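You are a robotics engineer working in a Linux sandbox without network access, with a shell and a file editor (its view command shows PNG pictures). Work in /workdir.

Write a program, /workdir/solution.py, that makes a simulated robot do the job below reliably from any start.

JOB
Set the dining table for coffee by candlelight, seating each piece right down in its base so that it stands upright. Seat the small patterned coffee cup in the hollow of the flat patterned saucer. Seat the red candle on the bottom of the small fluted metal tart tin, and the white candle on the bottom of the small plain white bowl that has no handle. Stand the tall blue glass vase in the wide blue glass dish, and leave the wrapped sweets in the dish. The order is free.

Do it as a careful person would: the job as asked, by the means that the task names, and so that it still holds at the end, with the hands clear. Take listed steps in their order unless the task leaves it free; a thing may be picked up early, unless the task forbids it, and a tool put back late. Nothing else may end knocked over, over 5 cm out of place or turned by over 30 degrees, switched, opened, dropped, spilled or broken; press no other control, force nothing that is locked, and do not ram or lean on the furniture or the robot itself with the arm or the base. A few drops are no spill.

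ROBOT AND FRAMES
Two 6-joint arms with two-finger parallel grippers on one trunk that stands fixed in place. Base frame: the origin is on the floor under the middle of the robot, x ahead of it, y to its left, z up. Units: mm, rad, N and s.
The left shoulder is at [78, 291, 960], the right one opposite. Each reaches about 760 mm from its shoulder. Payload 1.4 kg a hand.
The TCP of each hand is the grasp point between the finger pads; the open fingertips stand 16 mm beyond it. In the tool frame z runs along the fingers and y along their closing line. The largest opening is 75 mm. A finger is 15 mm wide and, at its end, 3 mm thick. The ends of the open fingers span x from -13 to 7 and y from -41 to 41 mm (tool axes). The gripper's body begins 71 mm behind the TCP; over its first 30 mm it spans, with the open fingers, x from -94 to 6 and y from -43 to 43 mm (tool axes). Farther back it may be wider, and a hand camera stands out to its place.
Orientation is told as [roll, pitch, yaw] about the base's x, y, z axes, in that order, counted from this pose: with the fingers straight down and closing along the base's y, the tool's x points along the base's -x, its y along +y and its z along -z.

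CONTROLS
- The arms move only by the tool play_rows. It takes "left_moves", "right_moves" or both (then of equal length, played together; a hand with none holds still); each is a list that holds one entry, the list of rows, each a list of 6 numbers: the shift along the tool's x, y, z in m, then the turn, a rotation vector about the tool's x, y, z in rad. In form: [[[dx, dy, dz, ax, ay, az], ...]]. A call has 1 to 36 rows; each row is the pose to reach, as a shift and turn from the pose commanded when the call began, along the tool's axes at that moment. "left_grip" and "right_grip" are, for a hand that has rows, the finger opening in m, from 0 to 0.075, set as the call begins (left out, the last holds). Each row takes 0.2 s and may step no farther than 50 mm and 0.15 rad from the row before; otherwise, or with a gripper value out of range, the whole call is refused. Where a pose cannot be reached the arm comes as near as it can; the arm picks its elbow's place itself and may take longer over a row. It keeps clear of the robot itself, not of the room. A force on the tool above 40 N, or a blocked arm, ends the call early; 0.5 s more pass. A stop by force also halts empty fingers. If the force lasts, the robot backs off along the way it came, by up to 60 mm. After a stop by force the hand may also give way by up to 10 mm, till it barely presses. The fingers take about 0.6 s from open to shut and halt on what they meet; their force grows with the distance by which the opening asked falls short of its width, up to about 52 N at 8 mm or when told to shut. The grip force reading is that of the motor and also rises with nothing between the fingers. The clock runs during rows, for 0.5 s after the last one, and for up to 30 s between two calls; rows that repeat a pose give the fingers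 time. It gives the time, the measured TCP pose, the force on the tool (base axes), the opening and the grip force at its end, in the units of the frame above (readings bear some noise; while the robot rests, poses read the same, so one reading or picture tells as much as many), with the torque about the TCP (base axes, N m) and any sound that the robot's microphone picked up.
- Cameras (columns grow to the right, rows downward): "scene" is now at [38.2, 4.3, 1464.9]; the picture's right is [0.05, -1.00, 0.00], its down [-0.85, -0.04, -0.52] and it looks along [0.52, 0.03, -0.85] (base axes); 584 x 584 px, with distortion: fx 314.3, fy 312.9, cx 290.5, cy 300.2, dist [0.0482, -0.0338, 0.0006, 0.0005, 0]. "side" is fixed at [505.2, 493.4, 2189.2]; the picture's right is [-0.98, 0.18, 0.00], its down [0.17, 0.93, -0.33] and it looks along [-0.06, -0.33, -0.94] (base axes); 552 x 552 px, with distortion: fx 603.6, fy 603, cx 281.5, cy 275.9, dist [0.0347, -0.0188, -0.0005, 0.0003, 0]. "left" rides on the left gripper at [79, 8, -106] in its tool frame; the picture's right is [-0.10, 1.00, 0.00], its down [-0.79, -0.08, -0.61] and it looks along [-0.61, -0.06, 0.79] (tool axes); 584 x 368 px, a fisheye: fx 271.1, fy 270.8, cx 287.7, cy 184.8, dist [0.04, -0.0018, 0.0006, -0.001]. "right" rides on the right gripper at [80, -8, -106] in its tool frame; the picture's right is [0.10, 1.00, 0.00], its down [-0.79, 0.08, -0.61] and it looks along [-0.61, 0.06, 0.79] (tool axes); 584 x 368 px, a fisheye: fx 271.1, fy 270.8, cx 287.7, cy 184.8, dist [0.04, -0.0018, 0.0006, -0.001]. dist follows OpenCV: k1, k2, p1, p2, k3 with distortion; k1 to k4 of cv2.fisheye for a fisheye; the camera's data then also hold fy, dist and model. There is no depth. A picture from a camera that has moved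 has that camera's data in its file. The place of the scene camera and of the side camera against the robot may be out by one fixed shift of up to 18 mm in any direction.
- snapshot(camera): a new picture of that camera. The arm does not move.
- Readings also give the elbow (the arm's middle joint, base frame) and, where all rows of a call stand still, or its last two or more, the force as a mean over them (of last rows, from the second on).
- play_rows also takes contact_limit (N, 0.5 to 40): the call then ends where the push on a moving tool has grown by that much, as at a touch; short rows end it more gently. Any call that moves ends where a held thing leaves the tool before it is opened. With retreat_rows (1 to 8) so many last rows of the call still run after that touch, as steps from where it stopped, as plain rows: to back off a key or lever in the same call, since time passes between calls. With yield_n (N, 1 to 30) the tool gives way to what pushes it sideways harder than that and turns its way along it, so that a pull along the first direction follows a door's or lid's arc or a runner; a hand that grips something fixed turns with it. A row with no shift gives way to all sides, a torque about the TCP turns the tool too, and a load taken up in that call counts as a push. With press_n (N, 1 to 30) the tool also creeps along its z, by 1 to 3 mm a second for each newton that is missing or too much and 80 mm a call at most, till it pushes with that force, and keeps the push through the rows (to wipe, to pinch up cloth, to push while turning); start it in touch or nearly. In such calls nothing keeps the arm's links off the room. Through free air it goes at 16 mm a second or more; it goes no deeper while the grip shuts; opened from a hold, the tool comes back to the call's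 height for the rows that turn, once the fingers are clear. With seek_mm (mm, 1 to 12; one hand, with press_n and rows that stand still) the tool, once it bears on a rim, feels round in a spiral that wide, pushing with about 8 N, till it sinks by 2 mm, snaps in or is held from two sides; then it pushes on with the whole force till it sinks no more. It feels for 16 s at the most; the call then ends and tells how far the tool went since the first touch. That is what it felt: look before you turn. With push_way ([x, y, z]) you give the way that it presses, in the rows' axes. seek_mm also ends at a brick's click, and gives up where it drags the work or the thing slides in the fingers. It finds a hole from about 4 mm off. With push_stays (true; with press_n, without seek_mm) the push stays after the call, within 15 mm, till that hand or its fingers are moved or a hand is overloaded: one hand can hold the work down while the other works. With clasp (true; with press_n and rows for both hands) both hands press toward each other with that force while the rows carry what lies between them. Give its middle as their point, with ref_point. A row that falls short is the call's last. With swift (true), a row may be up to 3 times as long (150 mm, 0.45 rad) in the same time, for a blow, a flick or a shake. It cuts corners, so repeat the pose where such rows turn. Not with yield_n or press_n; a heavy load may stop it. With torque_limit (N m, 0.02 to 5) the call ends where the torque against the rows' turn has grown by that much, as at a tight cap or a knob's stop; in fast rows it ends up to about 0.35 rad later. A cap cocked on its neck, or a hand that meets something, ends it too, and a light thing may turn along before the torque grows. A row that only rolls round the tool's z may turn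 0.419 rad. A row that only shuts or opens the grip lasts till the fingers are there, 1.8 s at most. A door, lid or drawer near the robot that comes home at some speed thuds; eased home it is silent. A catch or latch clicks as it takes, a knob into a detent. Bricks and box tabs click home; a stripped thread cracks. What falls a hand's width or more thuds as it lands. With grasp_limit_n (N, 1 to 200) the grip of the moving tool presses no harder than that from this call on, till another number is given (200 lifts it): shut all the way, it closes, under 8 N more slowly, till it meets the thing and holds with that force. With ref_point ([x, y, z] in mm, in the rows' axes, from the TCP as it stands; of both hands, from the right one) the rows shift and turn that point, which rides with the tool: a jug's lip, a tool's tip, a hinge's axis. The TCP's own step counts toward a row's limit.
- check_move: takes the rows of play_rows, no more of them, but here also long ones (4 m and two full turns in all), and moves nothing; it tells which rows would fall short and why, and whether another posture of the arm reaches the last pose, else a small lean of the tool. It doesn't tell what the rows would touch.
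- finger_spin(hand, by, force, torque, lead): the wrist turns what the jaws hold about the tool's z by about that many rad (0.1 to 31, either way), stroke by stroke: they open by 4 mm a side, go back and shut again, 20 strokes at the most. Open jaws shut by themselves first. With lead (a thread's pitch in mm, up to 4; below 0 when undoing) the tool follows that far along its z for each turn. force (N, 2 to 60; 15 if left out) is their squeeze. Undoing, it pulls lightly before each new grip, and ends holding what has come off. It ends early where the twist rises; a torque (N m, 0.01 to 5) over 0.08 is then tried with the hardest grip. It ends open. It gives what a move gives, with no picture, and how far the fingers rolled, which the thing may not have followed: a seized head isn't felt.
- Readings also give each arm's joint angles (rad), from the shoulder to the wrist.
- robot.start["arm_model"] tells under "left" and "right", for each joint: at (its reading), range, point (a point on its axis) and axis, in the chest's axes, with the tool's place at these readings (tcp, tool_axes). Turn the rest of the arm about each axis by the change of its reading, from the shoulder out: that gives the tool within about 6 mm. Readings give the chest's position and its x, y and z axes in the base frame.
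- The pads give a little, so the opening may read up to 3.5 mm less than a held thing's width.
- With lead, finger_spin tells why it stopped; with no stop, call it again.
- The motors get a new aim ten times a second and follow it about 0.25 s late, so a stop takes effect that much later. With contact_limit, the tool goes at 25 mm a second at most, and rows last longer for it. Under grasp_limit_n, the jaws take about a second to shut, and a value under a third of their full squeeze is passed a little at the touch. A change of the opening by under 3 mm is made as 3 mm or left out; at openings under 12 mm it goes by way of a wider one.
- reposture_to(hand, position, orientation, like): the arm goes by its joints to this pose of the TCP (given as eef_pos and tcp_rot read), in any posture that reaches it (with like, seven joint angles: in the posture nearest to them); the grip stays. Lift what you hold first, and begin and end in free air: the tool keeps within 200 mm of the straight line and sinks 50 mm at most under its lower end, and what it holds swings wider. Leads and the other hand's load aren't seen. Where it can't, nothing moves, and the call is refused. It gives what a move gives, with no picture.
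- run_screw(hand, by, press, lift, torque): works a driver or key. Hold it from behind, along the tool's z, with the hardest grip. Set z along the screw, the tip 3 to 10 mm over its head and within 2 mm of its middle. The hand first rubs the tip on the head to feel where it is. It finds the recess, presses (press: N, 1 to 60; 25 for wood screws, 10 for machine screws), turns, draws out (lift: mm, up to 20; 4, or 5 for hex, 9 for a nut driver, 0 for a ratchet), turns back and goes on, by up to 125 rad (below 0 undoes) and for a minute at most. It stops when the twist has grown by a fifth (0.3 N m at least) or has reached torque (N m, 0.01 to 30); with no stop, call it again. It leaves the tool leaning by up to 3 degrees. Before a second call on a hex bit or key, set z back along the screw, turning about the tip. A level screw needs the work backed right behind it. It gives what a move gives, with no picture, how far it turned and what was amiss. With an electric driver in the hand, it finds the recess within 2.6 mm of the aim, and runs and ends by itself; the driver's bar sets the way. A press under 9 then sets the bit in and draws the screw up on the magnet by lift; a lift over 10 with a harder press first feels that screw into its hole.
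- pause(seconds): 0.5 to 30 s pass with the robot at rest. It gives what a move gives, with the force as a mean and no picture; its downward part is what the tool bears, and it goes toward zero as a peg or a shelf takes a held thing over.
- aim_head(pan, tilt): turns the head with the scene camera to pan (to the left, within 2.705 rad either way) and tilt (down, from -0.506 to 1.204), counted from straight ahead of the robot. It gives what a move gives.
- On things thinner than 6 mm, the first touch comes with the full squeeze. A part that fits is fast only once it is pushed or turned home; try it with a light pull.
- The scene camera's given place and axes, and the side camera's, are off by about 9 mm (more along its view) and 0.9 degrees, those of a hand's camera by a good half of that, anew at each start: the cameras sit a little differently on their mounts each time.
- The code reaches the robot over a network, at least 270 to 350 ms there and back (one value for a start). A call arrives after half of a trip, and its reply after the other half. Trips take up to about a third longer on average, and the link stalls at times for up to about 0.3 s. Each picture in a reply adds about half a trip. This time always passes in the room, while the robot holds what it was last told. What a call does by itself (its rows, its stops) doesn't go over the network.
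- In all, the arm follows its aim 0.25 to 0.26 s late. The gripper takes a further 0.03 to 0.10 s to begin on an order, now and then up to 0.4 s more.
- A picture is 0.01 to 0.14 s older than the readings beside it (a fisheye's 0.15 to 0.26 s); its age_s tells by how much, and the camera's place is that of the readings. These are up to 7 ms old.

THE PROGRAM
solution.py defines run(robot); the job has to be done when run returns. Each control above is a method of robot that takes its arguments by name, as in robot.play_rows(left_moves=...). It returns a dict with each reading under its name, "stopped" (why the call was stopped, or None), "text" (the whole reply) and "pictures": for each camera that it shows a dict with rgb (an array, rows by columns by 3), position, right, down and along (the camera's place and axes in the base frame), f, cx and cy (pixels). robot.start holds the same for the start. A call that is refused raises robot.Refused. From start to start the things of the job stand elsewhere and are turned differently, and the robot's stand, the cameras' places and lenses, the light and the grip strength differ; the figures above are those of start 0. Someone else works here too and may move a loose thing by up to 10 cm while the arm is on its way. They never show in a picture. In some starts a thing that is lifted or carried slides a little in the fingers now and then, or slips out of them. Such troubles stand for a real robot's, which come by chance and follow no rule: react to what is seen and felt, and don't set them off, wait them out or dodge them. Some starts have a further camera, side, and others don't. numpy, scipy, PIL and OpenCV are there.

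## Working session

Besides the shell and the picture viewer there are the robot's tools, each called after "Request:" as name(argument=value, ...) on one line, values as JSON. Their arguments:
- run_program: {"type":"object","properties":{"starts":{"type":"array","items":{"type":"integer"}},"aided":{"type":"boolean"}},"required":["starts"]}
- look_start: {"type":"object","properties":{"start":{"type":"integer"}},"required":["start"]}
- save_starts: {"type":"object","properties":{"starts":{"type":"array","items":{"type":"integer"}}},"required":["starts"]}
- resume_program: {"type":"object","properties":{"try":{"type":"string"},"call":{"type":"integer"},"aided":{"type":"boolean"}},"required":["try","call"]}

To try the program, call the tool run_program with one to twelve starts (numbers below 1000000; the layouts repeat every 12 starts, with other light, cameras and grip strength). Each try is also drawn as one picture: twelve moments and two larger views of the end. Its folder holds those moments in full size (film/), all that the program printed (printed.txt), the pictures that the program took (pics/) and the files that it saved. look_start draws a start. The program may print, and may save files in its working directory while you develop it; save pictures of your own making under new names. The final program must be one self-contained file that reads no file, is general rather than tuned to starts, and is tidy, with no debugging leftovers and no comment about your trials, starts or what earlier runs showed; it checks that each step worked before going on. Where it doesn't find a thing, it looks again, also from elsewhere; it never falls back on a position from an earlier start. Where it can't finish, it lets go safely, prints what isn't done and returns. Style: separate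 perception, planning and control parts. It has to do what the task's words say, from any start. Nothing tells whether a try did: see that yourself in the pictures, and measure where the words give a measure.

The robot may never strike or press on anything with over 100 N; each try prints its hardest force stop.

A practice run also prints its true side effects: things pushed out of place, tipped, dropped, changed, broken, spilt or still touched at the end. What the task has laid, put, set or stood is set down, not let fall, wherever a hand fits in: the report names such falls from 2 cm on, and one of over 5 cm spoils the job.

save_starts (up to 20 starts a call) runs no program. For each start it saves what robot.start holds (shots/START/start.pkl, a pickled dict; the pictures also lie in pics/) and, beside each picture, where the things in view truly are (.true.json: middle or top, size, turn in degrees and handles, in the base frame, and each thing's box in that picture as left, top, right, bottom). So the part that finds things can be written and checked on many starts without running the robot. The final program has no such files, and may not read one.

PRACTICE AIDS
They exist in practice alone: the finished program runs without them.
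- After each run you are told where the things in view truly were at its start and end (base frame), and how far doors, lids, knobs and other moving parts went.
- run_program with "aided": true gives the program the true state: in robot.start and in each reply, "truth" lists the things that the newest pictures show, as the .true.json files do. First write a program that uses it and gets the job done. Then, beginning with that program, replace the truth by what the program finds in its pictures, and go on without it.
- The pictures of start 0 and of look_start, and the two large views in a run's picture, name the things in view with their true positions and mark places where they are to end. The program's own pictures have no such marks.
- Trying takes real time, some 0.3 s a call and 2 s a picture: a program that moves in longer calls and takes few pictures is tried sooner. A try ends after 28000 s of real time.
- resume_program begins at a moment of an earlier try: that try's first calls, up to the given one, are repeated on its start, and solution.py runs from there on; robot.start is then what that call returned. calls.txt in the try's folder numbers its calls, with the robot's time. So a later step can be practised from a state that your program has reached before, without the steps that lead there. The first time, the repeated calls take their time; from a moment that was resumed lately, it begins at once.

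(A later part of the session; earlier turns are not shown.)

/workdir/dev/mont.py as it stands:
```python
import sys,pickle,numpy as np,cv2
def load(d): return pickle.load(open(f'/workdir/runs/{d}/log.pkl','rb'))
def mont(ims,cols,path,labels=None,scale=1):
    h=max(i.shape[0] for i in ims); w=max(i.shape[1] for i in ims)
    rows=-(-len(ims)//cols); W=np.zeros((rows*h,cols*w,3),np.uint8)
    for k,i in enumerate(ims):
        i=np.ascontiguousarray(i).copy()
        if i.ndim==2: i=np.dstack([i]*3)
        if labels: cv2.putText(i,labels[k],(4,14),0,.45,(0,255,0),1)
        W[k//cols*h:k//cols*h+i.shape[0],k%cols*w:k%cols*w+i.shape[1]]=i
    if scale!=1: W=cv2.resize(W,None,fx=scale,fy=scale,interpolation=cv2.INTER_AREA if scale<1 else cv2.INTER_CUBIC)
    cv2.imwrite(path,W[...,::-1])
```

```bash
cd /workdir && cat src/e_plan.py; cat dev/lib.py dev/replay.py dev/lags.py
```

```text
# ======================================================================================
# Planning
# ======================================================================================

@dataclass(frozen=True)
class Grip:
    """How a piece is taken and let go. A stand-off is (up, back) from the grasp."""
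    holds: tuple                # (slant of the fingers in degrees, height of the TCP on the piece), the handiest first
    width: float
    force: float
    release: float              # the opening that lets go
    stand_offs: tuple           # where the hand stops to look on its way in; it leaves the same way
    aim: float                  # how well the piece is centred before it goes down
    tolerance: float            # how far off centre it may end


FROM_ABOVE, FROM_THE_SIDE = ((80, 35), (42, 8)), ((25, 190), (20, 120), (10, 60))
CANDLE_GRIP = Grip(tuple((slant, 34) for slant in (22, 14, 6, 30, 36, 42, 46, 50, 53)) + ((56, 36), (59, 38), (62, 40)),
                   width=40, force=25, release=53, stand_offs=FROM_ABOVE, aim=1.2, tolerance=5)
GRIPS = {
    "vase": Grip(((80, 158), (73, 158), (85, 163), (90, 168)),
                 width=41, force=45, release=WIDE_OPEN, stand_offs=FROM_THE_SIDE, aim=3, tolerance=16),
    "red candle": CANDLE_GRIP,
    "white candle": CANDLE_GRIP,
    "cup": Grip(tuple((slant, 39) for slant in (22, 14, 6, 30, 38, 45, 52, 58)),
                width=55, force=22, release=WIDE_OPEN, stand_offs=FROM_ABOVE, aim=1.5, tolerance=7),
}
HEAD_AHEAD = (0.0, 0.9)
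SIDE_YAWS = np.radians([0, 10, -10, 20, -20, 30, -30, 42, -42, 55, -55, 70, -70])
MAP_BELOW = 150                 # a distance map begins this far below the thing's foot


@lru_cache
def distance_map(name):
    """The signed distance from a thing over height and radius, in steps of 1 mm."""
    shape = SHAPES[name]
    z, r = np.mgrid[-MAP_BELOW:400, 0:330]
    outside = np.interp(z, *np.array(shape.profile).T)
    solid = (z >= 0) & (z <= shape.height) & (r <= outside)
    if shape.seat is not None:
        solid &= (z <= shape.seat) | (r > outside - 3)
    if shape is CANDLE:
        solid |= (z >= 0) & (z <= shape.height + 9) & (r <= 1)
    return ndimage.distance_transform_edt(~solid) - ndimage.distance_transform_edt(solid)


def distance_to(name, pose, points):
    local, table = (points - pose.foot) @ pose.frame, distance_map(name)
    rows = np.clip(local[..., 2] + MAP_BELOW + 0.5, 0, table.shape[0] - 1).astype(int)
    return table[rows, np.minimum(np.hypot(local[..., 0], local[..., 1]) + 0.5, table.shape[1] - 1).astype(int)]


def surface_points(name, pose):
    ring = heading(np.arange(16) * np.pi / 8)
    return np.vstack([ring * r + z * UP for z, r in SHAPES[name].profile]) @ pose.frame.T + pose.foot


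def seat_in(base, pose):
    return Pose(pose.at(SHAPES[base].seat))


def grasp_at(slant, height):
    """A piece's pose in tool axes when it is held at that height with that slant."""
    axis = UP @ tool_frame(0, np.radians(slant))
    return Pose(-height * axis, axis)


def tool_for(grasp, target, yaw, stand_off=(0, 0)):
    """TCP and tool axes that bring a piece, held as grasp says, to the target; yaw may be an array."""
    across = unit(np.array([0, 1, 0]) - grasp.axis[1] * grasp.axis)
    level = np.array([np.cross(across, grasp.axis), across, grasp.axis])
    frame = target.frame @ turn(np.multiply.outer(yaw, UP)) @ level
    return stood_off(target.foot - frame @ grasp.foot, frame, stand_off), frame


def stood_off(tcp, frame, stand_off):
    up, back = stand_off
    return tcp + up * UP - back * unit(np.cross(frame[..., 1], UP))


def straight(start, end, spacing=10):
    """Poses along the straight way between two tool poses."""
    twist = turn_of(end[1] @ start[1].T)
    length = max(np.linalg.norm(end[0] - start[0]), 250 * np.linalg.norm(twist))
    share = np.linspace(0, 1, 2 + int(length / spacing))[:, None]
    return start[0] + share * (end[0] - start[0]), turn(share * twist) @ start[1]


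def joint_margin(chain, q):
    """How far the joints are from their stops, and the elbow from being stretched."""
    return np.minimum(q - chain.limits[:, 0] - [0, 0, 0.1, 0, 0, 0], chain.limits[:, 1] - q).min(-1)


@dataclass
class Plan:
    """Which hand takes a piece how, and where it puts it: in its base, or at a spot on the way there."""
    name: str
    side: str
    grasp: Pose
    yaw: float
    spot: Pose = None


class Planner:
    """Finds grasps, places and routes that are in reach and clear of the things."""

    def __init__(self, lookout, arms):
        self.lookout, self.survey, self.arms = lookout, lookout.survey, arms

    def room(self, arm, q, opening, things, held=None):
        """For each posture, how far each part of the arm and of what it holds is from the table and the things."""
        tcp, frame, joints = arm.true.pose(q)
        centres, radii = arm_spheres(arm.side, opening, tcp, frame, joints)
        if held:
            points = surface_points(held.name, held.pose)
            centres = np.concatenate([centres, points @ np.swapaxes(frame, -1, -2) + tcp[..., None, :]], -2)
            radii = np.r_[radii, np.zeros(len(points))]
        room = centres[..., 2] - TABLE
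        for name, pose in things.items():
            room = np.minimum(room, distance_to(name, pose, centres))
        cup, handle = self.survey.marks.get("cup"), self.lookout.handle
        if handle is not None and "cup" in things and gap(things["cup"].foot, cup.pose.foot) < 1:
            for swing in (-0.15, 0.15):
                for height in (24, 38):
                    ball = cup.pose.at(height) + 40 * heading(handle + swing)
                    room = np.minimum(room, np.linalg.norm(centres - ball, axis=-1) - 10)
        return room - radii

    def best_yaw(self, arm, name, grasp, target, opening, lift=(0, 0), yaws=SIDE_YAWS):
        """The cost and the yaw of the best way to have a piece at the target; the cost is inf if there is none."""
        yaw = azimuth(target.foot - arm.chain.pivot) + yaws
        poses = [tool_for(grasp, target, yaw, off) for off in (lift, (0, 0), *GRIPS[name].stand_offs)]
        q, met = arm.true.reading_for(*(np.array(part) for part in zip(*poses)))
        margin = np.where(met, joint_margin(arm.chain, q), -1).min(0)
        usable = margin > 0.03
        if not usable.any():
            return np.inf, 0.0
        room = self.room(arm, q[1:, usable], opening, {**self.survey.things, name: target}).min(0)
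        cost = (np.square(yaws[usable]) + 2 * np.exp(-margin[usable] / 0.12) + 0.5 * np.exp(-room / 6).sum(-1)
                + np.where(room.min(-1) > 1.5, 0, np.inf))
        return cost.min(), yaw[usable][cost.argmin()]

    def _costs(self, name, target, opening, lift):
        """best_yaw for each hand and hold."""
        return {(side, hold): self.best_yaw(arm, name, grasp_at(*hold), target, opening, lift)
                for side, arm in self.arms.items() for hold in GRIPS[name].holds}

    @staticmethod
    def lift_over(base):
        """The stand-off at which a piece clears the rim of its base."""
        return SHAPES[base].height - SHAPES[base].seat + 14, 10

    def plan(self, name):
        """How to get a piece to its base, or nearer to it; None if there is no way."""
        grip, base, things = GRIPS[name], BASE_OF[name], self.survey.things
        picks = self._costs(name, things[name], WIDE_OPEN, (25, 0))
        seats = self._costs(name, seat_in(base, things[base]), grip.release, self.lift_over(base))

        def cheapest(first, second):
            return min((first[way][0] + second[way][0] + 0.15 * grip.holds.index(way[1]), way) for way in first)

        (cost, way), spot = cheapest(picks, seats), None
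        if cost == np.inf and min(picks.values())[0] < np.inf and min(seats.values())[0] < np.inf:
            for rank, place in enumerate(self.free_spots(name, np.array([500, 0]), 16)):
                stops = self._costs(name, place, WIDE_OPEN, (25, 0))
                (there, first_way), (onward, _) = cheapest(picks, stops), cheapest(stops, seats)
                if there + onward + 0.1 * rank < cost:
                    cost, way, spot = there + onward + 0.1 * rank, first_way, place
        return Plan(name, way[0], grasp_at(*way[1]), picks[way][1], spot) if cost < np.inf else None

    def free_spots(self, name, near, count):
        """Places on bare cloth among the things where a piece could stand, the nearest to near first."""
        shape, things = SHAPES[name], self.survey.things
        table = cv2.convexHull(np.vstack([mark.pose.foot + SHAPES[mark.name].profile[0][1] * heading(np.arange(12) / 2)
                                          for mark in self.survey.all_marks()])[:, :2].astype(np.float32))
        body = surface_points(name, Pose(np.zeros(3)))
        spots = []
        for foot in sorted((np.array([x, y, TABLE]) for x in range(380, 800, 20) for y in range(-600, 601, 20)),
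                           key=lambda foot: gap(foot, near)):
            if (cv2.pointPolygonTest(table, (foot[0], foot[1]), True) > shape.profile[0][1] - 10
                    and all(gap(foot, spot.foot) > 30 for spot in spots)
                    and all(distance_to(other, pose, body + foot).min() > 14
                            and gap(foot, pose.foot) > SHAPES[other].radius + 10
                            for other, pose in things.items() if other != name)
                    and self.lookout.is_bare(foot, shape.radius)):
                spots.append(Pose(foot))
                if len(spots) == count:
                    break
        return spots

    def path(self, arm, start, end, seed):
        """The postures along a straight way, and whether the arm can take them all."""
        q, met = arm.true.reading_for(*straight(start, end), seed)
        return q, met.all() and joint_margin(arm.chain, q[1:]).min() > -0.05

    def route(self, arm, goal):
        """The shortest clear path to a tool pose, rising and drawing back at either end as need be."""
        start, things = arm.pose, self.survey.things
        opening = arm.width

        def tightest(q):
            return self.room(arm, q, opening, things, arm.held).min()

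        def exits(pose, seed):
            found = []
            for up, back in product((0, 25, 55, 100, 170, 250), (0, 60, 130, 220)):
                via = stood_off(*pose, (up, back)), pose[1]
                q, possible = self.path(arm, pose, via, seed)
                if possible or up == back == 0:
                    found.append((via, q, tightest(q), np.hypot(up, back)))
            return found

        end, _ = arm.true.reading_for(*goal)
        wanted = min(14 if arm.held else 22, tightest(arm.q) - 2, tightest(end) - 2)
        pairs = sorted(product(exits(start, arm.q), exits(goal, end)),
                       key=lambda pair: pair[0][3] + pair[1][3] + np.linalg.norm(pair[0][0][0] - pair[1][0][0]))
        best, best_room = None, -np.inf
        for (first, out, out_room, _), (last, back, back_room, _) in pairs:
            if min(out_room, back_room) > best_room:
                between, possible = self.path(arm, first, last, (out[-1] + back[-1]) / 2)
                room = min(out_room, back_room, tightest(between)) if possible else -np.inf
                if room > best_room:
                    best, best_room = np.vstack([arm.q, out[1:], between[1:], back[-2::-1]]), room
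                if room >= wanted:
                    break
        if best_room < min(wanted, 3):
            raise Trouble(f"the {arm.side} hand has no clear route")
        return best
import glob,pickle,json,sys,os
_src=''.join(open(f).read() for f in sorted(glob.glob('/workdir/src/[a-y]_*.py')))
open('/workdir/dev/sol.py','w').write(_src)
from sol import *
from mont import load,mont
np.set_printoptions(precision=1,suppress=True,linewidth=200)
NAMES={'tart tin':'tin','coffee cup':'cup','coffee saucer':'saucer','grounds cup':'bowl','blue glass dish':'dish','blue dish':'dish','blue glass vase':'vase'}
def parse_truth(things,o=None):
    o={} if o is None else o
    for x in things:
        nm=NAMES.get(x['name'])
        c=np.array(x.get('centre',x.get('top')),float)
        if x['name']=='votive candle': nm='red candle' if c[1]>60 else 'white candle'
        if nm is None: continue
        if nm=='cup': a=np.radians(x['yaw']); c[:2]-=10*np.array([np.cos(a),np.sin(a)]); o['_handle']=a
        o[nm]=np.r_[c[:2],x['foot_top_z'][0] if 'foot_top_z' in x else TABLE]
    return o
def shot_truth(s):
    o={}
    for f in glob.glob(f'/workdir/shots/{s}/pics/*.true.json'): parse_truth(json.load(open(f))['things'],o)
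    return o
def overlay(pic,poses,scale=1,col=(0,255,0)):
    im=cv2.resize(np.clip(pic.image,0,255).astype(np.uint8),None,fx=scale,fy=scale,interpolation=cv2.INTER_CUBIC)
    b=cv2.resize(pic.blocked,None,fx=scale,fy=scale,interpolation=cv2.INTER_NEAREST); im[(b-cv2.erode(b,np.ones((3,3),np.uint8)))>0]=(255,0,255)
    for n,p in poses.items():
        for x,y in np.round((Outline(pic,n,p,{k:v for k,v in poses.items() if k!=n}).pixels+.5)*scale-.5).astype(int): im[y:y+1+(scale>1),x:x+1+(scale>1)]=col
    return im
def log_truth(L,upto=None):
    o={}
    for n,k,r,t in L[:upto]: parse_truth(r.get('truth') or [],o)
    return o
class Feed:
    def __init__(s,L): s.start=L[0][2]; s.next=None
    def snapshot(s,camera): return s.next
    def aim_head(s,**k): pass
def feed(L):
    """yields (i,job,camera) at each snapshot, with the arms' readings set"""
    f=Feed(L); job=Job(f)
    for i,(n,k,r,t) in enumerate(L):
        if 'left_eef_pos' in r:
            for a in job.arms.values(): a._read(r)
        if n=='snapshot': f.next=r; yield i,job,k['camera']
def spy(job):
    """keeps the last picture"""
    lk=job.lookout
    if not hasattr(lk,'_spied'):
        lk._spied=True; orig=lk._block_arms
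        def b(p,c): lk.pic=p; orig(p,c)
        lk._block_arms=b
    return lk
def align(th,T):
    ns=[n for n in th if n in T]; A=np.array([th[n].foot[:2] for n in ns]); B=np.array([T[n][:2] for n in ns])
    if len(ns)<2: return {}
    ok=np.ones(len(ns),bool)
    for _ in range(3):
        a,b=A[ok].mean(0),B[ok].mean(0); u,_,v=np.linalg.svd((A[ok]-a).T@(B[ok]-b)); R=u@np.diag([1,np.linalg.det(u@v)])@v
        e=np.linalg.norm((A-a)@R+b-B,axis=1); ok=e<=max(25,np.median(e))
    return dict(zip(ns,e))
def dataset(path='/workdir/dev/set.pkl'):
    for x in pickle.load(open(path,'rb')):
        p=Picture(x['data']); p.eye,p.frame,p.blocked=x['eye'],x['frame'],x['blocked']
        yield x,p,{n:Pose(f) for n,f in x['things'].items()}
"""replay.py run [first last]: runs the job against the recorded replies, with a trace"""
from lib import *
import sol,time
class End(BaseException): pass
class Replay:
    class Refused(Exception): pass
    def __init__(s,L): s.L=L; s.start=L[0][2]; s.i=0; s.stop=len(L)-1
    def __getattr__(s,name):
        def call(**k):
            if s.i>=s.stop: raise End('end')
            n,kk,r,t=s.L[s.i+1]
            if n!=name or k.get('camera')!=kk.get('camera'): raise End(f'diverged at {s.i+1}: {name} vs {n} {t}')
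            s.i+=1; return r
        return call
def brief(th):
    o=[]
    for x in th or []:
        if 'centre' in x and 'sweet' not in x['name']: o.append((x['name'],tuple(x['centre']),x.get('tilt')))
    return o
def trace(d,first=0,last=None,pics=()):
    L=load(d); R=Replay(L); R.stop=min(last or 1e9,R.stop); job=Job(R); lk=spy(job); look=lk.look; ims=[];lab=[]; old={}
    def tlook(cam,*w):
        seen=look(cam,*w); i=R.i
        ch=[]
        for n,c,t in brief(L[i][2].get('truth')):
            key=n+('L' if n=='votive candle' and c[1]>60 else '')
            if key in old and old[key]!=(c,t): ch.append('%s %s t%s'%(key[-7:],[int(v) for v in c],t))
            old[key]=(c,t)
        if i>=first:
            s='%d look %s %s'%(i,cam[0],''.join(sorted(n[0] if n!='dish' else 'D' for n in seen)))
            for n in w[:2] if len(w)<4 else ():
                if n in lk.survey.marks: p=lk.survey.things[n]; s+=' %s%s%s'%(n[:4],p.foot,' l%.1f'%np.degrees(p.lean) if p.lean>.01 else '')
            for a in job.arms.values():
                if a.held: p=a.held.pose.carried(*a.pose); s+=' held%s l%.1f in%s%s'%(p.foot,np.degrees(p.lean),a.held.pose.foot,' SLID' if a.held.slid else '')
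            print(s,'| TRUE' if ch else '',*ch)
        if i in pics: ims.append(overlay(lk.pic,lk._others(lk.pic,None))); lab.append(str(i))
        return seen
    lk.look=tlook
    for a in job.arms.values():
        def wrap(a):
            f=a.follow
            def follow(path,pace,touching=False):
                g=a.true.pose(path[-1])[0]
                try: f(path,pace,touching)
                finally:
                    r=L[R.i][2]
                    if R.i>=first: print('%d %s %s to%s err%s w%.1f F%s'%(R.i,a.side[0],'T' if touching else '',g.round(),a.pose[0]-g,a.width,np.round(r.get(a.side+'_contact_force',0))))
            a.follow=follow
        wrap(a)
    try: job.run()
    except End as e: print(e)
    if ims: mont(ims,3,'../view/a.png',lab)
    return job
if __name__=='__main__':
    a=sys.argv; trace(a[1],*map(int,a[2:4]),pics=[int(v) for v in a[4:]])
from lib import *
d,h,i0,i1=sys.argv[1],sys.argv[2],int(sys.argv[3]),int(sys.argv[4])
L=load(d); job=Job(Feed(L)); a=job.arms[h]; p,R,_,_=a.chain.forward(a.q)
for i,(n,k,r,t) in enumerate(L):
    if n=='play_rows' and h+'_moves' in k:
        rows=np.array(k[h+'_moves'][0]); a._read(r); p=p+R@rows[-1,:3]*1000; R=R@turn(rows[-1,3:]); qc,_=a.chain.inverse(p,R,a.q); pm,Rm=a.chain.forward(a.q)[:2]
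        if i0<=i<=i1: print(i,len(rows),'q',(a.q*1000).round(),'lag',((qc-a.q)*1000).round(),'dp',p-pm,'F',np.round(r[h+'_contact_force']),'T',r[h+'_wrist_torque'],r['stopped'] or '')
        if r['stopped']: p,R=pm,Rm
```

```bash
cd /workdir/dev && ls ../runs ../runs/005_start0 && cat ../runs/005_start0/printed.txt && timeout 500 python3 replay.py 005_start0 0 260 2>&1 | cut -c1-220
```

```text
../runs:
002_start0
002_start4
003_start3
004_start12
004_start13
004_start14
004_start15
004_start16
004_start17
004_start18
004_start19
004_start20
004_start21
004_start22
004_start23
005_start0
005_start1

../runs/005_start0:
calls.txt
film
film.png
log.pkl
pics
printed.txt
solution.py
red candle: its place is out of reach
red candle: its place is out of reach
red candle: its place is out of reach
red candle: its place is out of reach
red candle: its place is out of reach
red candle: its place is out of reach
The vase is seated in the dish.
The red candle is NOT seated in the tin.
The white candle is seated in the bowl.
The cup is seated in the saucer.
calls 258 cpu 73
2 l  to[ 240.  480. 1030.] err[ 2.2  2.1 -1.1] w75.0 F[-1. -2. -1.]
3 look s Dbcrstvw 
4 l  to[ 390.  300. 1000.] err[-0.2 -0.2  0.3] w75.0 F[ 1. -1.  1.]
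5 look l Dbcrtv 
6 l  to[ 468.  357. 1004.] err[-1.6 -1.  -4.8] w75.0 F[-1.  0.  2.]
7 look l v vase[642.6 427.9 816. ] 
8 l  to[532. 382. 999.] err[-0.  -0.1  4. ] w75.0 F[-5. -1.  0.]
9 look l v vase[641.7 427.4 816. ] 
10 l  to[586. 404. 989.] err[-0.7  0.1 -1.2] w75.0 F[-7. -1.  0.]
11 look l v vase[641.1 427.  816. ] 
12 l  to[641. 427. 979.] err[ 0.3 -0.5  2.1] w75.0 F[-5. -1.  1.]
13 l  to[641. 427. 979.] err[-1.2  0.2 -4.5] w75.0 F[1. 0. 2.]
14 l  to[641. 427. 979.] err[0.3 0.8 1.2] w75.0 F[ 0. -1. -2.]
15 look l v vase[641.  426.7 816. ] 
17 look l  held[641.2 426.6 816. ] l0.2 in[162.2   0.3  13.6] 
18 l  to[ 641.  427. 1004.] err[ -4.   -1.8 -23.4] w44.4 F[ 0. -0. -6.]
19 l  to[ 641.  427. 1004.] err[ -4.6  -0.8 -22. ] w44.4 F[ 0.  0. -4.]
20 l  to[ 641.  427. 1004.] err[ -4.   -0.7 -14.4] w44.4 F[ 6.  1. -7.]
21 l  to[ 641.  427. 1004.] err[ -3.4   0.1 -11.2] w44.4 F[-1. -0. -6.]
22 look l  held[631.3 426.3 830.3] l2.1 in[162.2   0.3  13.6] | TRUE ss vase [635, 425, 943] t1
23 l  to[ 637.   57. 1049.] err[ -4.6   3.7 -20.4] w44.4 F[-6.  3. -6.]
24 look l  dish[645.9  53.  816. ] held[620.7  65.3 867.1] l4.3 in[162.2   0.3  13.6] | TRUE ss vase [625, 60, 978] t1
25 look s Dbcsvw dish[646.1  52.8 816. ] held[625.4  63.2 865.6] l2.0 in[162.8   0.2  19. ] 
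26 l  to[ 638.   56. 1050.] err[ -3.1   0.5 -11.8] w44.4 F[-6.  3. -5.]
27 look l  dish[646.1  52.8 816. ] held[626.1  60.5 875.5] l2.9 in[162.8   0.2  19. ] | TRUE ss vase [628, 56, 988] t2
28 look s Dbcstvw dish[646.3  52.6 815.9] held[626.4  60.3 876.4] l2.7 in[161.8   0.3  19.3] 
29 l  to[648.  52. 995.] err[-4.6  0.9 -7.2] w44.4 F[-3.  1. -0.]
30 l  to[648.  52. 995.] err[-1.8  0.1 -7.6] w44.4 F[-1.  0. -1.]
31 l  to[648.  52. 995.] err[-1.5  0.8 -5.2] w44.4 F[ 0.  0. -7.]
32 l  to[648.  52. 995.] err[-0.8  0.5 -4.1] w44.4 F[ 1. -1. -6.]
33 look l  dish[646.3  52.6 815.9] held[643.9  54.6 828.5] l0.7 in[161.8   0.3  19.3] | TRUE ss vase [640, 51, 940] t1
34 look s Dbcsvw dish[646.4  52.5 815.9] held[641.6  54.3 826.8] l1.4 in[163.7  -0.9  17.6] | TRUE ss vase [641, 51, 940] t1
35 l  to[648.  52. 997.] err[-1.7  0.2 -6.6] w44.2 F[ 6. -3. -5.]
36 l  to[648.  52. 997.] err[-1.5 -0.  -4.9] w44.2 F[ 0.  0. -7.]
37 l  to[648.  52. 997.] err[-1.2 -1.5 -2. ] w44.2 F[-1.  0. -7.]
38 look l  dish[646.4  52.5 815.9] held[643.6  51.7 830.2] l0.7 in[163.7  -0.9  17.6] | TRUE ss vase [641, 49, 943] t1
39 look s Dbcsvw dish[646.4  52.5 815.9] held[642.7  52.  830.1] l1.2 in[164.   -1.   16.7] | TRUE ss vase [641, 49, 944] t1
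40 l T to[648.  53. 979.] err[ 0.7 -1.4  7.4] w44.2 F[ 0.  1. -0.]
42 look l  dish[646.4  52.5 815.9] held[649.6  49.7 822.6] l1.0 in[164.   -1.   16.7] | TRUE ss vase [641, 49, 937] t1
43 look s Dbcsvw dish[646.5  52.5 815.9] held[646.4  51.1 822.9] l0.1 in[164.   -0.9  13.2] 
45 l  to[ 596.   73. 1008.] err[ 3.9 -1.6 45.5] w75.0 F[ 1. -1. -1.]
46 look l v vase[647.4  50.4 822.2] l1.7 dish[646.5  52.5 815.9] | TRUE ss vase [636, 53, 937] t0
47 l  to[ 540.   97. 1018.] err[ -2.6  -0.4 -10.5] w75.0 F[ 3. -2. -2.]
48 look l bv vase[646.1  50.6 825.1] l1.9 dish[646.5  52.5 815.9] 
50 l  to[ 240.  480. 1030.] err[-1.  -1.8 -1.7] w75.0 F[-1. -4. -3.]
51 look s Dbcrstvw 
52 l  to[457. 394. 930.] err[3.8 2.9 1.6] w75.0 F[-10.  -2.  -3.]
53 look l Drtv red [491.6 402.1 816. ] 
54 l  to[484. 400. 892.] err[-0.2  0.4  0.1] w75.0 F[-6. -0. -2.]
55 look l Drt red [492.1 401.8 816. ] 
56 l  to[492. 402. 850.] err[-2.2 -1.4 -2.6] w75.0 F[1. 1. 1.]
57 l  to[492. 402. 850.] err[-0.4 -0.7 -1.5] w75.0 F[-6. -1. -0.]
58 look l Drt red [492.2 401.8 816. ] 
60 look l Drt held[492.6 402.1 816.4] l0.3 in[ 7.2 -0.2 30.8] 
61 l  to[492. 402. 873.] err[ 0.5 -0.4 -0.4] w38.9 F[ 0.  0. -4.]
62 look l Drt held[492.4 402.1 840.8] l0.3 in[ 7.1 -0.2 31. ] | TRUE candleL [488, 400, 863] t0
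red candle: its place is out of reach
64 l  to[483. 399. 919.] err[ 0.3 -0.   1.8] w75.0 F[-0. -0. -2.]
65 l  to[ 240.  480. 1030.] err[-1.7  0.5  2.2] w75.0 F[ 2.  0. -2.]
66 look s Dbcrstvw | TRUE candleL [489, 400, 839] t0
67 l  to[459. 394. 930.] err[ 0.1 -1.  -3.2] w75.0 F[-4. -0. -1.]
68 look l Drtv red [492.7 402.5 816. ] 
69 l  to[485. 401. 892.] err[0.3 0.2 1.8] w75.0 F[-2. -0.  1.]
70 look l Drt red [492.7 402.4 816. ] 
71 l  to[493. 402. 850.] err[1.4 0.2 1.5] w75.0 F[-3. -1.  2.]
72 l  to[493. 402. 850.] err[-0.9 -0.2 -1.5] w75.0 F[-9. -2.  0.]
73 look l Drt red [492.6 402.6 816. ] 
75 look l Drt held[492.5 402.5 816.5] l0.3 in[ 6.1 -0.1 31.4] 
76 l  to[491. 402. 873.] err[-2.8 -1.5 -5.8] w38.9 F[ 7.  3. -1.]
77 l  to[491. 402. 873.] err[ 1.1 -0.2  0.2] w38.9 F[ 5.  0. -2.]
78 look l Drt held[492.9 402.2 841.6] l0.0 in[ 5.9 -0.1 31.5] | TRUE candleL [490, 400, 863] t0
red candle: its place is out of reach
80 l  to[482. 399. 919.] err[0.3 0.5 0.2] w75.0 F[-0. -1. -2.]
81 l  to[ 240.  480. 1030.] err[-1.3 -0.   1.9] w75.0 F[-0. -0. -4.]
82 look s Dbcrstvw | TRUE candleL [490, 400, 839] t0
83 l  to[459. 394. 930.] err[-2.2 -0.8 -1.3] w75.0 F[-6. -1. -1.]
84 look l Drtv red [493.5 401.7 816. ] 
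85 l  to[486. 400. 892.] err[1.1 0.7 0.8] w75.0 F[-6. -1. -1.]
86 look l Drtv red [493.8 401.6 816. ] 
87 l  to[494. 402. 850.] err[ 2.5 -0.2  1.8] w75.0 F[2. 1. 3.]
88 l  to[494. 402. 850.] err[ 0.1 -0.  -1. ] w75.0 F[0. 1. 2.]
89 look l Drt red [493.9 401.7 816. ] 
91 look l Drt held[493.8 401.5 816.6] l0.3 in[ 6.9 -0.1 31.1] 
92 l  to[493. 401. 873.] err[-0.2 -1.  -3.2] w38.9 F[ 2.  1. -3.]
93 look l Drt held[492.6 401.1 838.1] l0.7 in[ 6.8 -0.1 31.2] | TRUE candleL [489, 399, 860] t1
red candle: its place is out of reach
95 l  to[483. 398. 917.] err[0.7 0.7 1.6] w75.0 F[ 1.  0. -2.]
96 l  to[ 240.  480. 1030.] err[0.3 0.  3. ] w75.0 F[2. 1. 1.]
97 look s Dbcrstvw | TRUE candleL [489, 399, 839] t0
98 r  to[ 390. -300. 1000.] err[ 2.9 -0.7  0.8] w75.0 F[ 1. -2.  1.]
99 look r Dbcsvw 
100 r  to[ 497. -366.  930.] err[-1.4  1.1 -0.4] w75.0 F[-8.  1. -2.]
101 look r Dbsw whit[ 527.2 -376.7  815.9] 
102 r  to[ 520. -374.  892.] err[0.4 0.3 0. ] w75.0 F[-5.  1.  2.]
103 look r bsw whit[ 527.2 -376.4  815.8] | TRUE book [910, -495, 860] t0 book [920, -485, 834] t0
104 r  to[ 527. -376.  850.] err[-2.9  1.7 -3.1] w75.0 F[0. 1. 3.]
105 r  to[ 527. -376.  850.] err[-1.  -0.5 -1.3] w75.0 F[-8.  2. -0.]
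106 look r bsw whit[ 527.4 -376.2  815.8] | TRUE book [700, -525, 826] t0 book [910, -495, 860] t0 book [920, -485, 834] t0
108 look r bsw held[ 527.1 -376.9  815.9] l0.1 in[17.7  0.  28.9] | TRUE  candle [518, -376, 839] t0 book [700, -525, 826] t0 book [910, -495, 860] t0 book [920, -485, 834] t0
109 r  to[ 528. -377.  875.] err[-2.6 -0.  -4.1] w38.9 F[-1.  1. -3.]
110 look r bsw held[ 523.2 -376.8  836.7] l1.0 in[17.8  0.1 28.8] | TRUE  candle [515, -376, 859] t1 book [700, -525, 826] t0 book [910, -495, 860] t0 book [920, -485, 834] t0
111 r  to[ 627. -339.  900.] err[-0.3 -2.6 -0.1] w38.9 F[-17.   1.  -4.]
112 look r Dbw bowl[ 634.8 -339.9  816.4] held[ 626.  -342.8  867.9] l0.4 in[17.8  0.  28.8] | TRUE  candle [617, -342, 890] t0 book [700, -525, 826] t0 book [910, -495, 860] t0 book [920, -485, 834] t0
113 r  to[ 636. -340.  869.] err[-1.3  1.8 -0.4] w38.9 F[-9.  1. -0.]
114 r  to[ 636. -340.  869.] err[ 1.8 -2.5 -0.3] w38.9 F[-6.  1.  0.]
115 r  to[ 636. -340.  869.] err[-1.8  0.7 -2. ] w38.9 F[ 1. -1. -2.]
116 r  to[ 636. -340.  869.] err[-1.7 -0.5 -0.7] w38.9 F[-7.  0. -2.]
117 look r Dbw bowl[ 634.3 -340.1  816.5] held[ 632.6 -341.9  834.7] l0.4 in[17.9  0.  28.8] | TRUE  candle [624, -341, 858] t0 book [700, -525, 826] t0 book [910, -495, 860] t0 book [920, -485, 834] t0
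118 r  to[ 636. -340.  869.] err[1.1 1.1 0.1] w38.9 F[12. -1.  0.]
119 r  to[ 636. -340.  869.] err[ 0.1 -0.2  0.2] w38.9 F[-8. -1. -1.]
120 look r Dbw bowl[ 634.2 -340.2  816.5] held[ 634.3 -340.7  835.5] l0.1 in[17.8  0.  28.9] | TRUE  candle [626, -340, 859] t0 book [700, -525, 826] t0 book [910, -495, 860] t0 book [920, -485, 834] t0
121 r T to[ 635. -340.  855.] err[1.8 0.1 3.8] w38.9 F[1. 0. 1.]
123 look r bw bowl[ 634.2 -340.4  816.5] held[ 636.1 -341.1  826. ] l0.1 in[18.  -0.  28.7] | TRUE  candle [628, -340, 849] t0 book [700, -525, 826] t0 book [910, -495, 860] t0 book [920, -485, 834] t0
125 r  to[ 629. -341.  901.] err[ 1.7  0.4 -0.7] w52.9 F[-3. -0. -3.]
126 look r Dbw whit[ 635.7 -340.8  824.8] bowl[ 634.1 -340.   816.5] | TRUE  candle [628, -340, 848] t0 nds cup [627, -339, 834] t0 book [700, -525, 826] t0 book [910, -495, 860] t0 book [920, -485, 834] t0
127 r  to[ 602. -339.  939.] err[3.3 0.1 4.1] w52.9 F[ 7. -0.  1.]
128 look r Dbw whit[ 635.7 -341.   824.8] bowl[ 634.1 -340.2  816.5] | TRUE book [700, -525, 826] t0 book [910, -495, 860] t0 book [920, -485, 834] t0
130 r  to[ 240. -480. 1030.] err[1.  1.5 3.1] w75.0 F[-0.  2. -4.]
131 look s Dbcrstvw 
132 r  to[ 459. -182.  935.] err[-2.1 -1.9 -2. ] w75.0 F[-8. -2. -3.]
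133 look r cs cup[ 475.2 -151.1  816. ] 
134 r  to[ 471. -158.  897.] err[0.3 0.2 1.5] w75.0 F[-8. -3. -1.]
135 look r Dc cup[ 475.2 -151.   816.1] 
136 r  to[ 475. -151.  855.] err[2.8 0.8 2.6] w75.0 F[ 0. -1.  2.]
137 r  to[ 475. -151.  855.] err[-1.5 -0.8 -1.8] w75.0 F[ 2. -1. -1.]
138 r  to[ 475. -151.  855.] err[-1.  -0.5 -0.4] w75.0 F[-6. -2. -0.]
139 look r c cup[ 475.1 -151.   816.1] 
141 look r c held[ 474.9 -150.6  816.4] l0.3 in[13.1 -0.5 35.5] 
142 r  to[ 474. -151.  879.] err[-1.5 -0.6 -4. ] w53.1 F[ 4.  1. -2.]
143 look r c held[ 471.1 -151.9  835.2] l0.9 in[15.3  0.5 37. ] | TRUE fee cup [466, -159, 846] t1
144 r  to[ 486. -283.  884.] err[-1.2 -0.6  1.1] w52.9 F[-8. -0. -2.]
145 look r Ds sauc[ 495.9 -281.8  816. ] held[ 484.5 -282.   845.1] l0.4 in[15.3  0.5 37. ] | TRUE fee cup [471, -284, 858] t3 book [700, -525, 826] t0
146 r  to[ 496. -282.  872.] err[ 2.9 -0.2  4.5] w52.9 F[-8.  0. -0.]
147 r  to[ 496. -282.  872.] err[2.9 1.3 4.4] w52.9 F[-2.  0.  2.]
148 r  to[ 496. -282.  872.] err[ 2.8 -0.3  4.4] w52.9 F[-1.  1.  3.]
149 r  to[ 496. -282.  872.] err[ 2.9 -0.2  4.3] w52.9 F[-2.  0.  4.]
150 look r Dcsv sauc[ 496.  -281.8  815.9] held[ 491.2 -284.1  837.9] l3.1 in[23.  -1.2 32.4] SLID | TRUE fee cup [486, -284, 850] t4  saucer [490, -280, 824] t0
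151 r  to[ 506. -281.  870.] err[-2.8 -1.4  5.9] w52.9 F[-6. -0.  5.]
152 r  to[ 506. -281.  870.] err[-0.8 -0.8  5.7] w52.9 F[-1.  0.  7.]
153 r  to[ 506. -281.  870.] err[ 1.6 -0.4  5.6] w52.9 F[1. 1. 9.]
154 r  to[ 506. -281.  870.] err[ 2.7 -0.2  5.2] w52.9 F[-2.  0.  9.]
155 look r Dbcsv sauc[ 496.1 -281.8  815.9] held[ 497.1 -283.7  836.3] l1.7 in[25.3 -2.5 32.8] SLID | TRUE fee cup [493, -282, 850] t4  saucer [490, -280, 825] t0
156 r  to[ 509. -279.  871.] err[ 1.6 -0.7  5. ] w52.9 F[-5. -0.  8.]
157 r  to[ 509. -279.  871.] err[ 2.1 -0.7  4.7] w52.9 F[-3.  0. 10.]
158 r  to[ 509. -279.  871.] err[ 2.9 -0.5  4.3] w52.9 F[-3. -0. 10.]
159 r  to[ 509. -279.  871.] err[2.8 0.1 4.4] w52.9 F[-2.  0. 10.]
160 look r Dbcs sauc[ 496.2 -281.6  815.9] held[ 499.9 -282.4  837.6] l1.9 in[24.7 -2.  31.7] SLID | TRUE fee cup [496, -282, 851] t4  saucer [491, -280, 825] t1
161 r  to[ 510. -279.  870.] err[ 4.5 -0.7  6.2] w52.9 F[-3. -1.  8.]
162 r  to[ 510. -279.  870.] err[ 4.4 -0.8  5.8] w52.9 F[ 2. -0. 12.]
163 r  to[ 510. -279.  870.] err[ 4.6 -0.7  5.7] w52.9 F[-2. -1. 12.]
164 r  to[ 510. -279.  870.] err[ 4.8 -0.6  5.4] w52.9 F[-0.  0. 14.]
165 look r Dbcs sauc[ 502.9 -281.7  815.9] held[ 501.9 -282.3  837.4] l1.3 in[24.8 -2.1 31.8] SLID | TRUE fee cup [498, -282, 851] t4  saucer [493, -280, 826] t2
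166 r T to[ 516. -279.  856.] err[34.8  1.2  4.6] w52.9 F[ 2. -0.  8.]
168 look r Dbc sauc[ 502.9 -281.7  815.9] held[ 541.2 -278.1  818.9] l8.6 in[31.5  1.4 29.7] SLID | TRUE fee cup [527, -281, 857] t47  saucer [499, -277, 836] t30
170 r  to[ 540. -280.  886.] err[ -9.9  -0.1 -18.6] w75.0 F[ 1.  0. -2.]
171 look r csv cup[ 540.4 -276.2  821.3] l0.8 sauc[ 499.8 -280.   816. ] | TRUE fee cup [510, -277, 858] t64  saucer [491, -278, 825] t0
172 r  to[ 513. -281.  924.] err[-5.4 -0.4 -5.8] w75.0 F[ 3. -0. -1.]
173 look r Dbcsvw cup[ 524.7 -275.   821.2] l2.2 sauc[ 499.7 -279.9  815.9] 
175 r  to[ 240. -480. 1030.] err[  4.7  -3.7 -11.2] w75.0 F[-2.  1. -2.]
176 look s Dbcrstvw 
177 r  to[ 493. -271.  939.] err[ 3.9 -0.6  0.6] w75.0 F[-7. -1. -2.]
178 look r Dbcsvw cup[ 522.  -274.2  819.2] l3.4 
179 r  to[ 516. -273.  900.] err[0.4 1.  1. ] w75.0 F[-3.  0.  0.]
180 look r Dbcsvw cup[ 520.8 -274.   817.3] l5.1 
181 r  to[ 524. -274.  856.] err[-0.6  1.3  0.3] w75.0 F[-1. -0.  1.]
182 look r Dcs cup[ 521.6 -273.9  819.5] l4.0 
183 r  to[ 524. -274.  858.] err[ 4.3  0.3 11.2] w75.0 F[5. 1. 0.]
184 r  to[ 524. -274.  858.] err[-1.6  1.9 -1.2] w75.0 F[-3. -1. -0.]
185 r  to[ 524. -274.  858.] err[-0.3 -0.8 -0.9] w75.0 F[ 6.  1. -1.]
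186 look r Dcs cup[ 521.5 -273.7  819.9] l4.1 
188 look r Dcs held[ 520.4 -274.7  820.7] l4.7 in[14.7 -0.2 34. ] | TRUE fee cup [510, -278, 858] t64
189 r  to[ 524. -275.  883.] err[-2.1 -0.  -5.1] w53.4 F[-0.  0. -3.]
190 r  to[ 524. -275.  883.] err[0.8 0.5 1.9] w53.4 F[-2.  0. -2.]
191 look r Dcsv held[ 521.7 -274.2  847.3] l4.0 in[14.   0.  34.8] | TRUE fee cup [511, -278, 885] t64
192 r  to[ 490. -281.  881.] err[ 1.1 -0.9  1.7] w53.4 F[ 7.  0. -1.]
193 look r Dcs sauc[ 499.8 -280.4  815.9] held[ 490.  -281.7  845.5] l0.7 in[14.3 -0.1 34.5] | TRUE fee cup [478, -285, 883] t61
194 r  to[ 500. -281.  869.] err[ 1.3 -0.8 -0.2] w53.4 F[-4.  0. -1.]
195 r  to[ 500. -281.  869.] err[-0.9  0.8 -1.7] w53.4 F[ 5.  0. -2.]
196 r  to[ 500. -281.  869.] err[-1.4  0.7  0.4] w53.4 F[-5. -0. -2.]
197 r  to[ 500. -281.  869.] err[ 0.9 -0.4  0.8] w53.4 F[-2. -0. -0.]
198 look r Dcsv sauc[ 499.8 -280.3  816. ] held[ 500.5 -280.7  833.2] l0.3 in[14.4 -0.4 34.3] | TRUE fee cup [488, -285, 871] t60
199 r T to[ 500. -280.  855.] err[-0.6  0.1  3. ] w53.4 F[2. 0. 4.]
201 look r Dcsv sauc[ 499.8 -280.3  816. ] held[ 508.7 -282.8  820.2] l2.9 in[ 6.5 -2.1 38.8] SLID | TRUE fee cup [487, -285, 859] t59
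203 r  to[ 492. -281.  901.] err[2.3 0.2 2.2] w75.0 F[ 0. -1. -3.]
204 look r Dbcsvw cup[ 504.  -276.5  820.5] l4.0 sauc[ 500.2 -280.1  816. ] | TRUE fee cup [496, -280, 858] t74
205 r  to[ 465. -283.  939.] err[ 0.5 -0.3  1.4] w75.0 F[4. 1. 0.]
206 look r Dbcsvw cup[ 503.7 -276.6  820.2] l3.7 sauc[ 500.2 -280.2  816. ] 
208 r  to[ 240. -480. 1030.] err[-1.1  0.8 -0.8] w75.0 F[-1.  4. -2.]
209 look s Dbcrstvw 
210 l  to[461. 393. 930.] err[-1.3 -0.4 -3.2] w75.0 F[-7.  0. -1.]
211 look l Drtv red [495.  400.6 816. ] 
212 l  to[487. 399. 892.] err[-0.6 -0.5  0.8] w75.0 F[-7. -1. -0.]
213 look l Drt red [495.  400.6 816. ] 
214 l  to[495. 401. 850.] err[1.9 0.3 1.4] w75.0 F[0. 0. 2.]
215 l  to[495. 401. 850.] err[0.6 1.3 0.7] w75.0 F[ 2.  1. -0.]
216 look l Drt red [495.  400.6 816. ] 
218 look l Drt held[494.7 400.7 816.6] l0.7 in[ 6.3 -0.1 30.5] 
219 l  to[493. 401. 873.] err[-2.2 -0.7 -4.8] w38.9 F[-1.  0. -2.]
220 l  to[493. 401. 873.] err[ 0.6 -1.4  1.2] w38.9 F[ 6.  2. -3.]
221 look l Drt held[494.6 400.2 842.8] l0.4 in[ 6.3 -0.1 30.6] | TRUE candleL [489, 399, 865] t0
red candle: its place is out of reach
223 l  to[484. 398. 919.] err[ 0.8 -0.2 -0.1] w74.8 F[ 1.  1. -2.]
224 l  to[ 240.  480. 1030.] err[ 0.6 -0.1  2.5] w74.8 F[ 0. -2. -2.]
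225 look s Dbcrstvw | TRUE candleL [488, 399, 839] t0
226 l  to[460. 392. 930.] err[0.6 0.4 0.1] w74.8 F[-8. -1. -2.]
227 look l Drtv red [494.3 400.1 816. ] 
228 l  to[487. 398. 892.] err[-1.1 -0.7  0.9] w74.8 F[-6. -1. -2.]
229 look l Drt red [494.4 400.  816. ] 
230 l  to[494. 400. 850.] err[-2.1 -1.6 -0.9] w74.8 F[1. 2. 2.]
231 l  to[494. 400. 850.] err[ 1.2  0.9 -1. ] w74.8 F[-4. -2.  0.]
232 look l Drt red [494.6 400.2 816. ] 
234 look l Drt held[494.6 400.3 816.4] l0.2 in[10.8 -0.1 32. ] | TRUE candleL [489, 399, 839] t0
235 l  to[497. 401. 875.] err[-1.  -0.5 -4.9] w38.9 F[-0. -1. -2.]
236 l  to[497. 401. 875.] err[-0.5  0.   0.8] w38.9 F[-4. -1. -3.]
237 look l Drt held[493.7 399.9 842.6] l0.5 in[10.6 -0.1 32.1] | TRUE candleL [488, 398, 864] t0
red candle: its place is out of reach
239 l  to[487. 398. 922.] err[0.5 0.7 1.4] w75.0 F[-1.  0. -2.]
240 l  to[ 240.  480. 1030.] err[-0.1 -0.5  2.1] w75.0 F[ 1. -0. -1.]
241 look s Dbcrstvw | TRUE candleL [488, 398, 839] t0
242 l  to[460. 392. 930.] err[ 1.1  0.5 -1.7] w75.0 F[-6. -0. -1.]
243 look l Drtv red [493.8 399.6 816. ] 
244 l  to[486. 398. 892.] err[-0.8  0.2  0.9] w75.0 F[-9. -2. -1.]
245 look l Drt red [493.9 399.4 816. ] 
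246 l  to[494. 399. 850.] err[ 1.7 -0.3  2.1] w75.0 F[-0. -0.  2.]
247 l  to[494. 399. 850.] err[-1.6  0.3 -0.9] w75.0 F[2. 0. 2.]
248 look l Drt red [494.  399.5 816. ] 
250 look l Drt held[493.6 399.9 816.7] l0.2 in[ 5.7 -0.1 32. ] 
251 l  to[492. 400. 874.] err[-2.1 -0.6 -5.9] w38.9 F[-1. -0. -6.]
252 l  to[492. 400. 874.] err[2.4 0.5 2.5] w38.9 F[ 7.  2. -2.]
253 look l Drt held[495.9 400.9 844.2] l0.7 in[ 5.5 -0.1 32.1] | TRUE candleL [490, 399, 866] t1
red candle: its place is out of reach
255 l  to[483. 398. 921.] err[-0.1  0.4  0.6] w75.0 F[ 3.  0. -1.]
256 l  to[ 240.  480. 1030.] err[-1.2 -0.2  0.9] w75.0 F[ 2. -1. -1.]
257 look s Dbcrstvw | TRUE candleL [490, 399, 839] t0
The vase is seated in the dish.
The red candle is NOT seated in the tin.
The white candle is seated in the bowl.
The cup is seated in the saucer.
```

```bash
cd /workdir/dev && timeout 500 python3 replay.py 005_start0 300 210 141 143 145 150 168 171 176 204 206 >/dev/null 2>&1; cat mont.py
```

```text
import sys,pickle,numpy as np,cv2
def load(d): return pickle.load(open(f'/workdir/runs/{d}/log.pkl','rb'))
def mont(ims,cols,path,labels=None,scale=1):
    h=max(i.shape[0] for i in ims); w=max(i.shape[1] for i in ims)
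    rows=-(-len(ims)//cols); W=np.zeros((rows*h,cols*w,3),np.uint8)
    for k,i in enumerate(ims):
        i=np.ascontiguousarray(i).copy()
        if i.ndim==2: i=np.dstack([i]*3)
        if labels: cv2.putText(i,labels[k],(4,14),0,.45,(0,255,0),1)
        W[k//cols*h:k//cols*h+i.shape[0],k%cols*w:k%cols*w+i.shape[1]]=i
    if scale!=1: W=cv2.resize(W,None,fx=scale,fy=scale,interpolation=cv2.INTER_AREA if scale<1 else cv2.INTER_CUBIC)
    cv2.imwrite(path,W[...,::-1])
```

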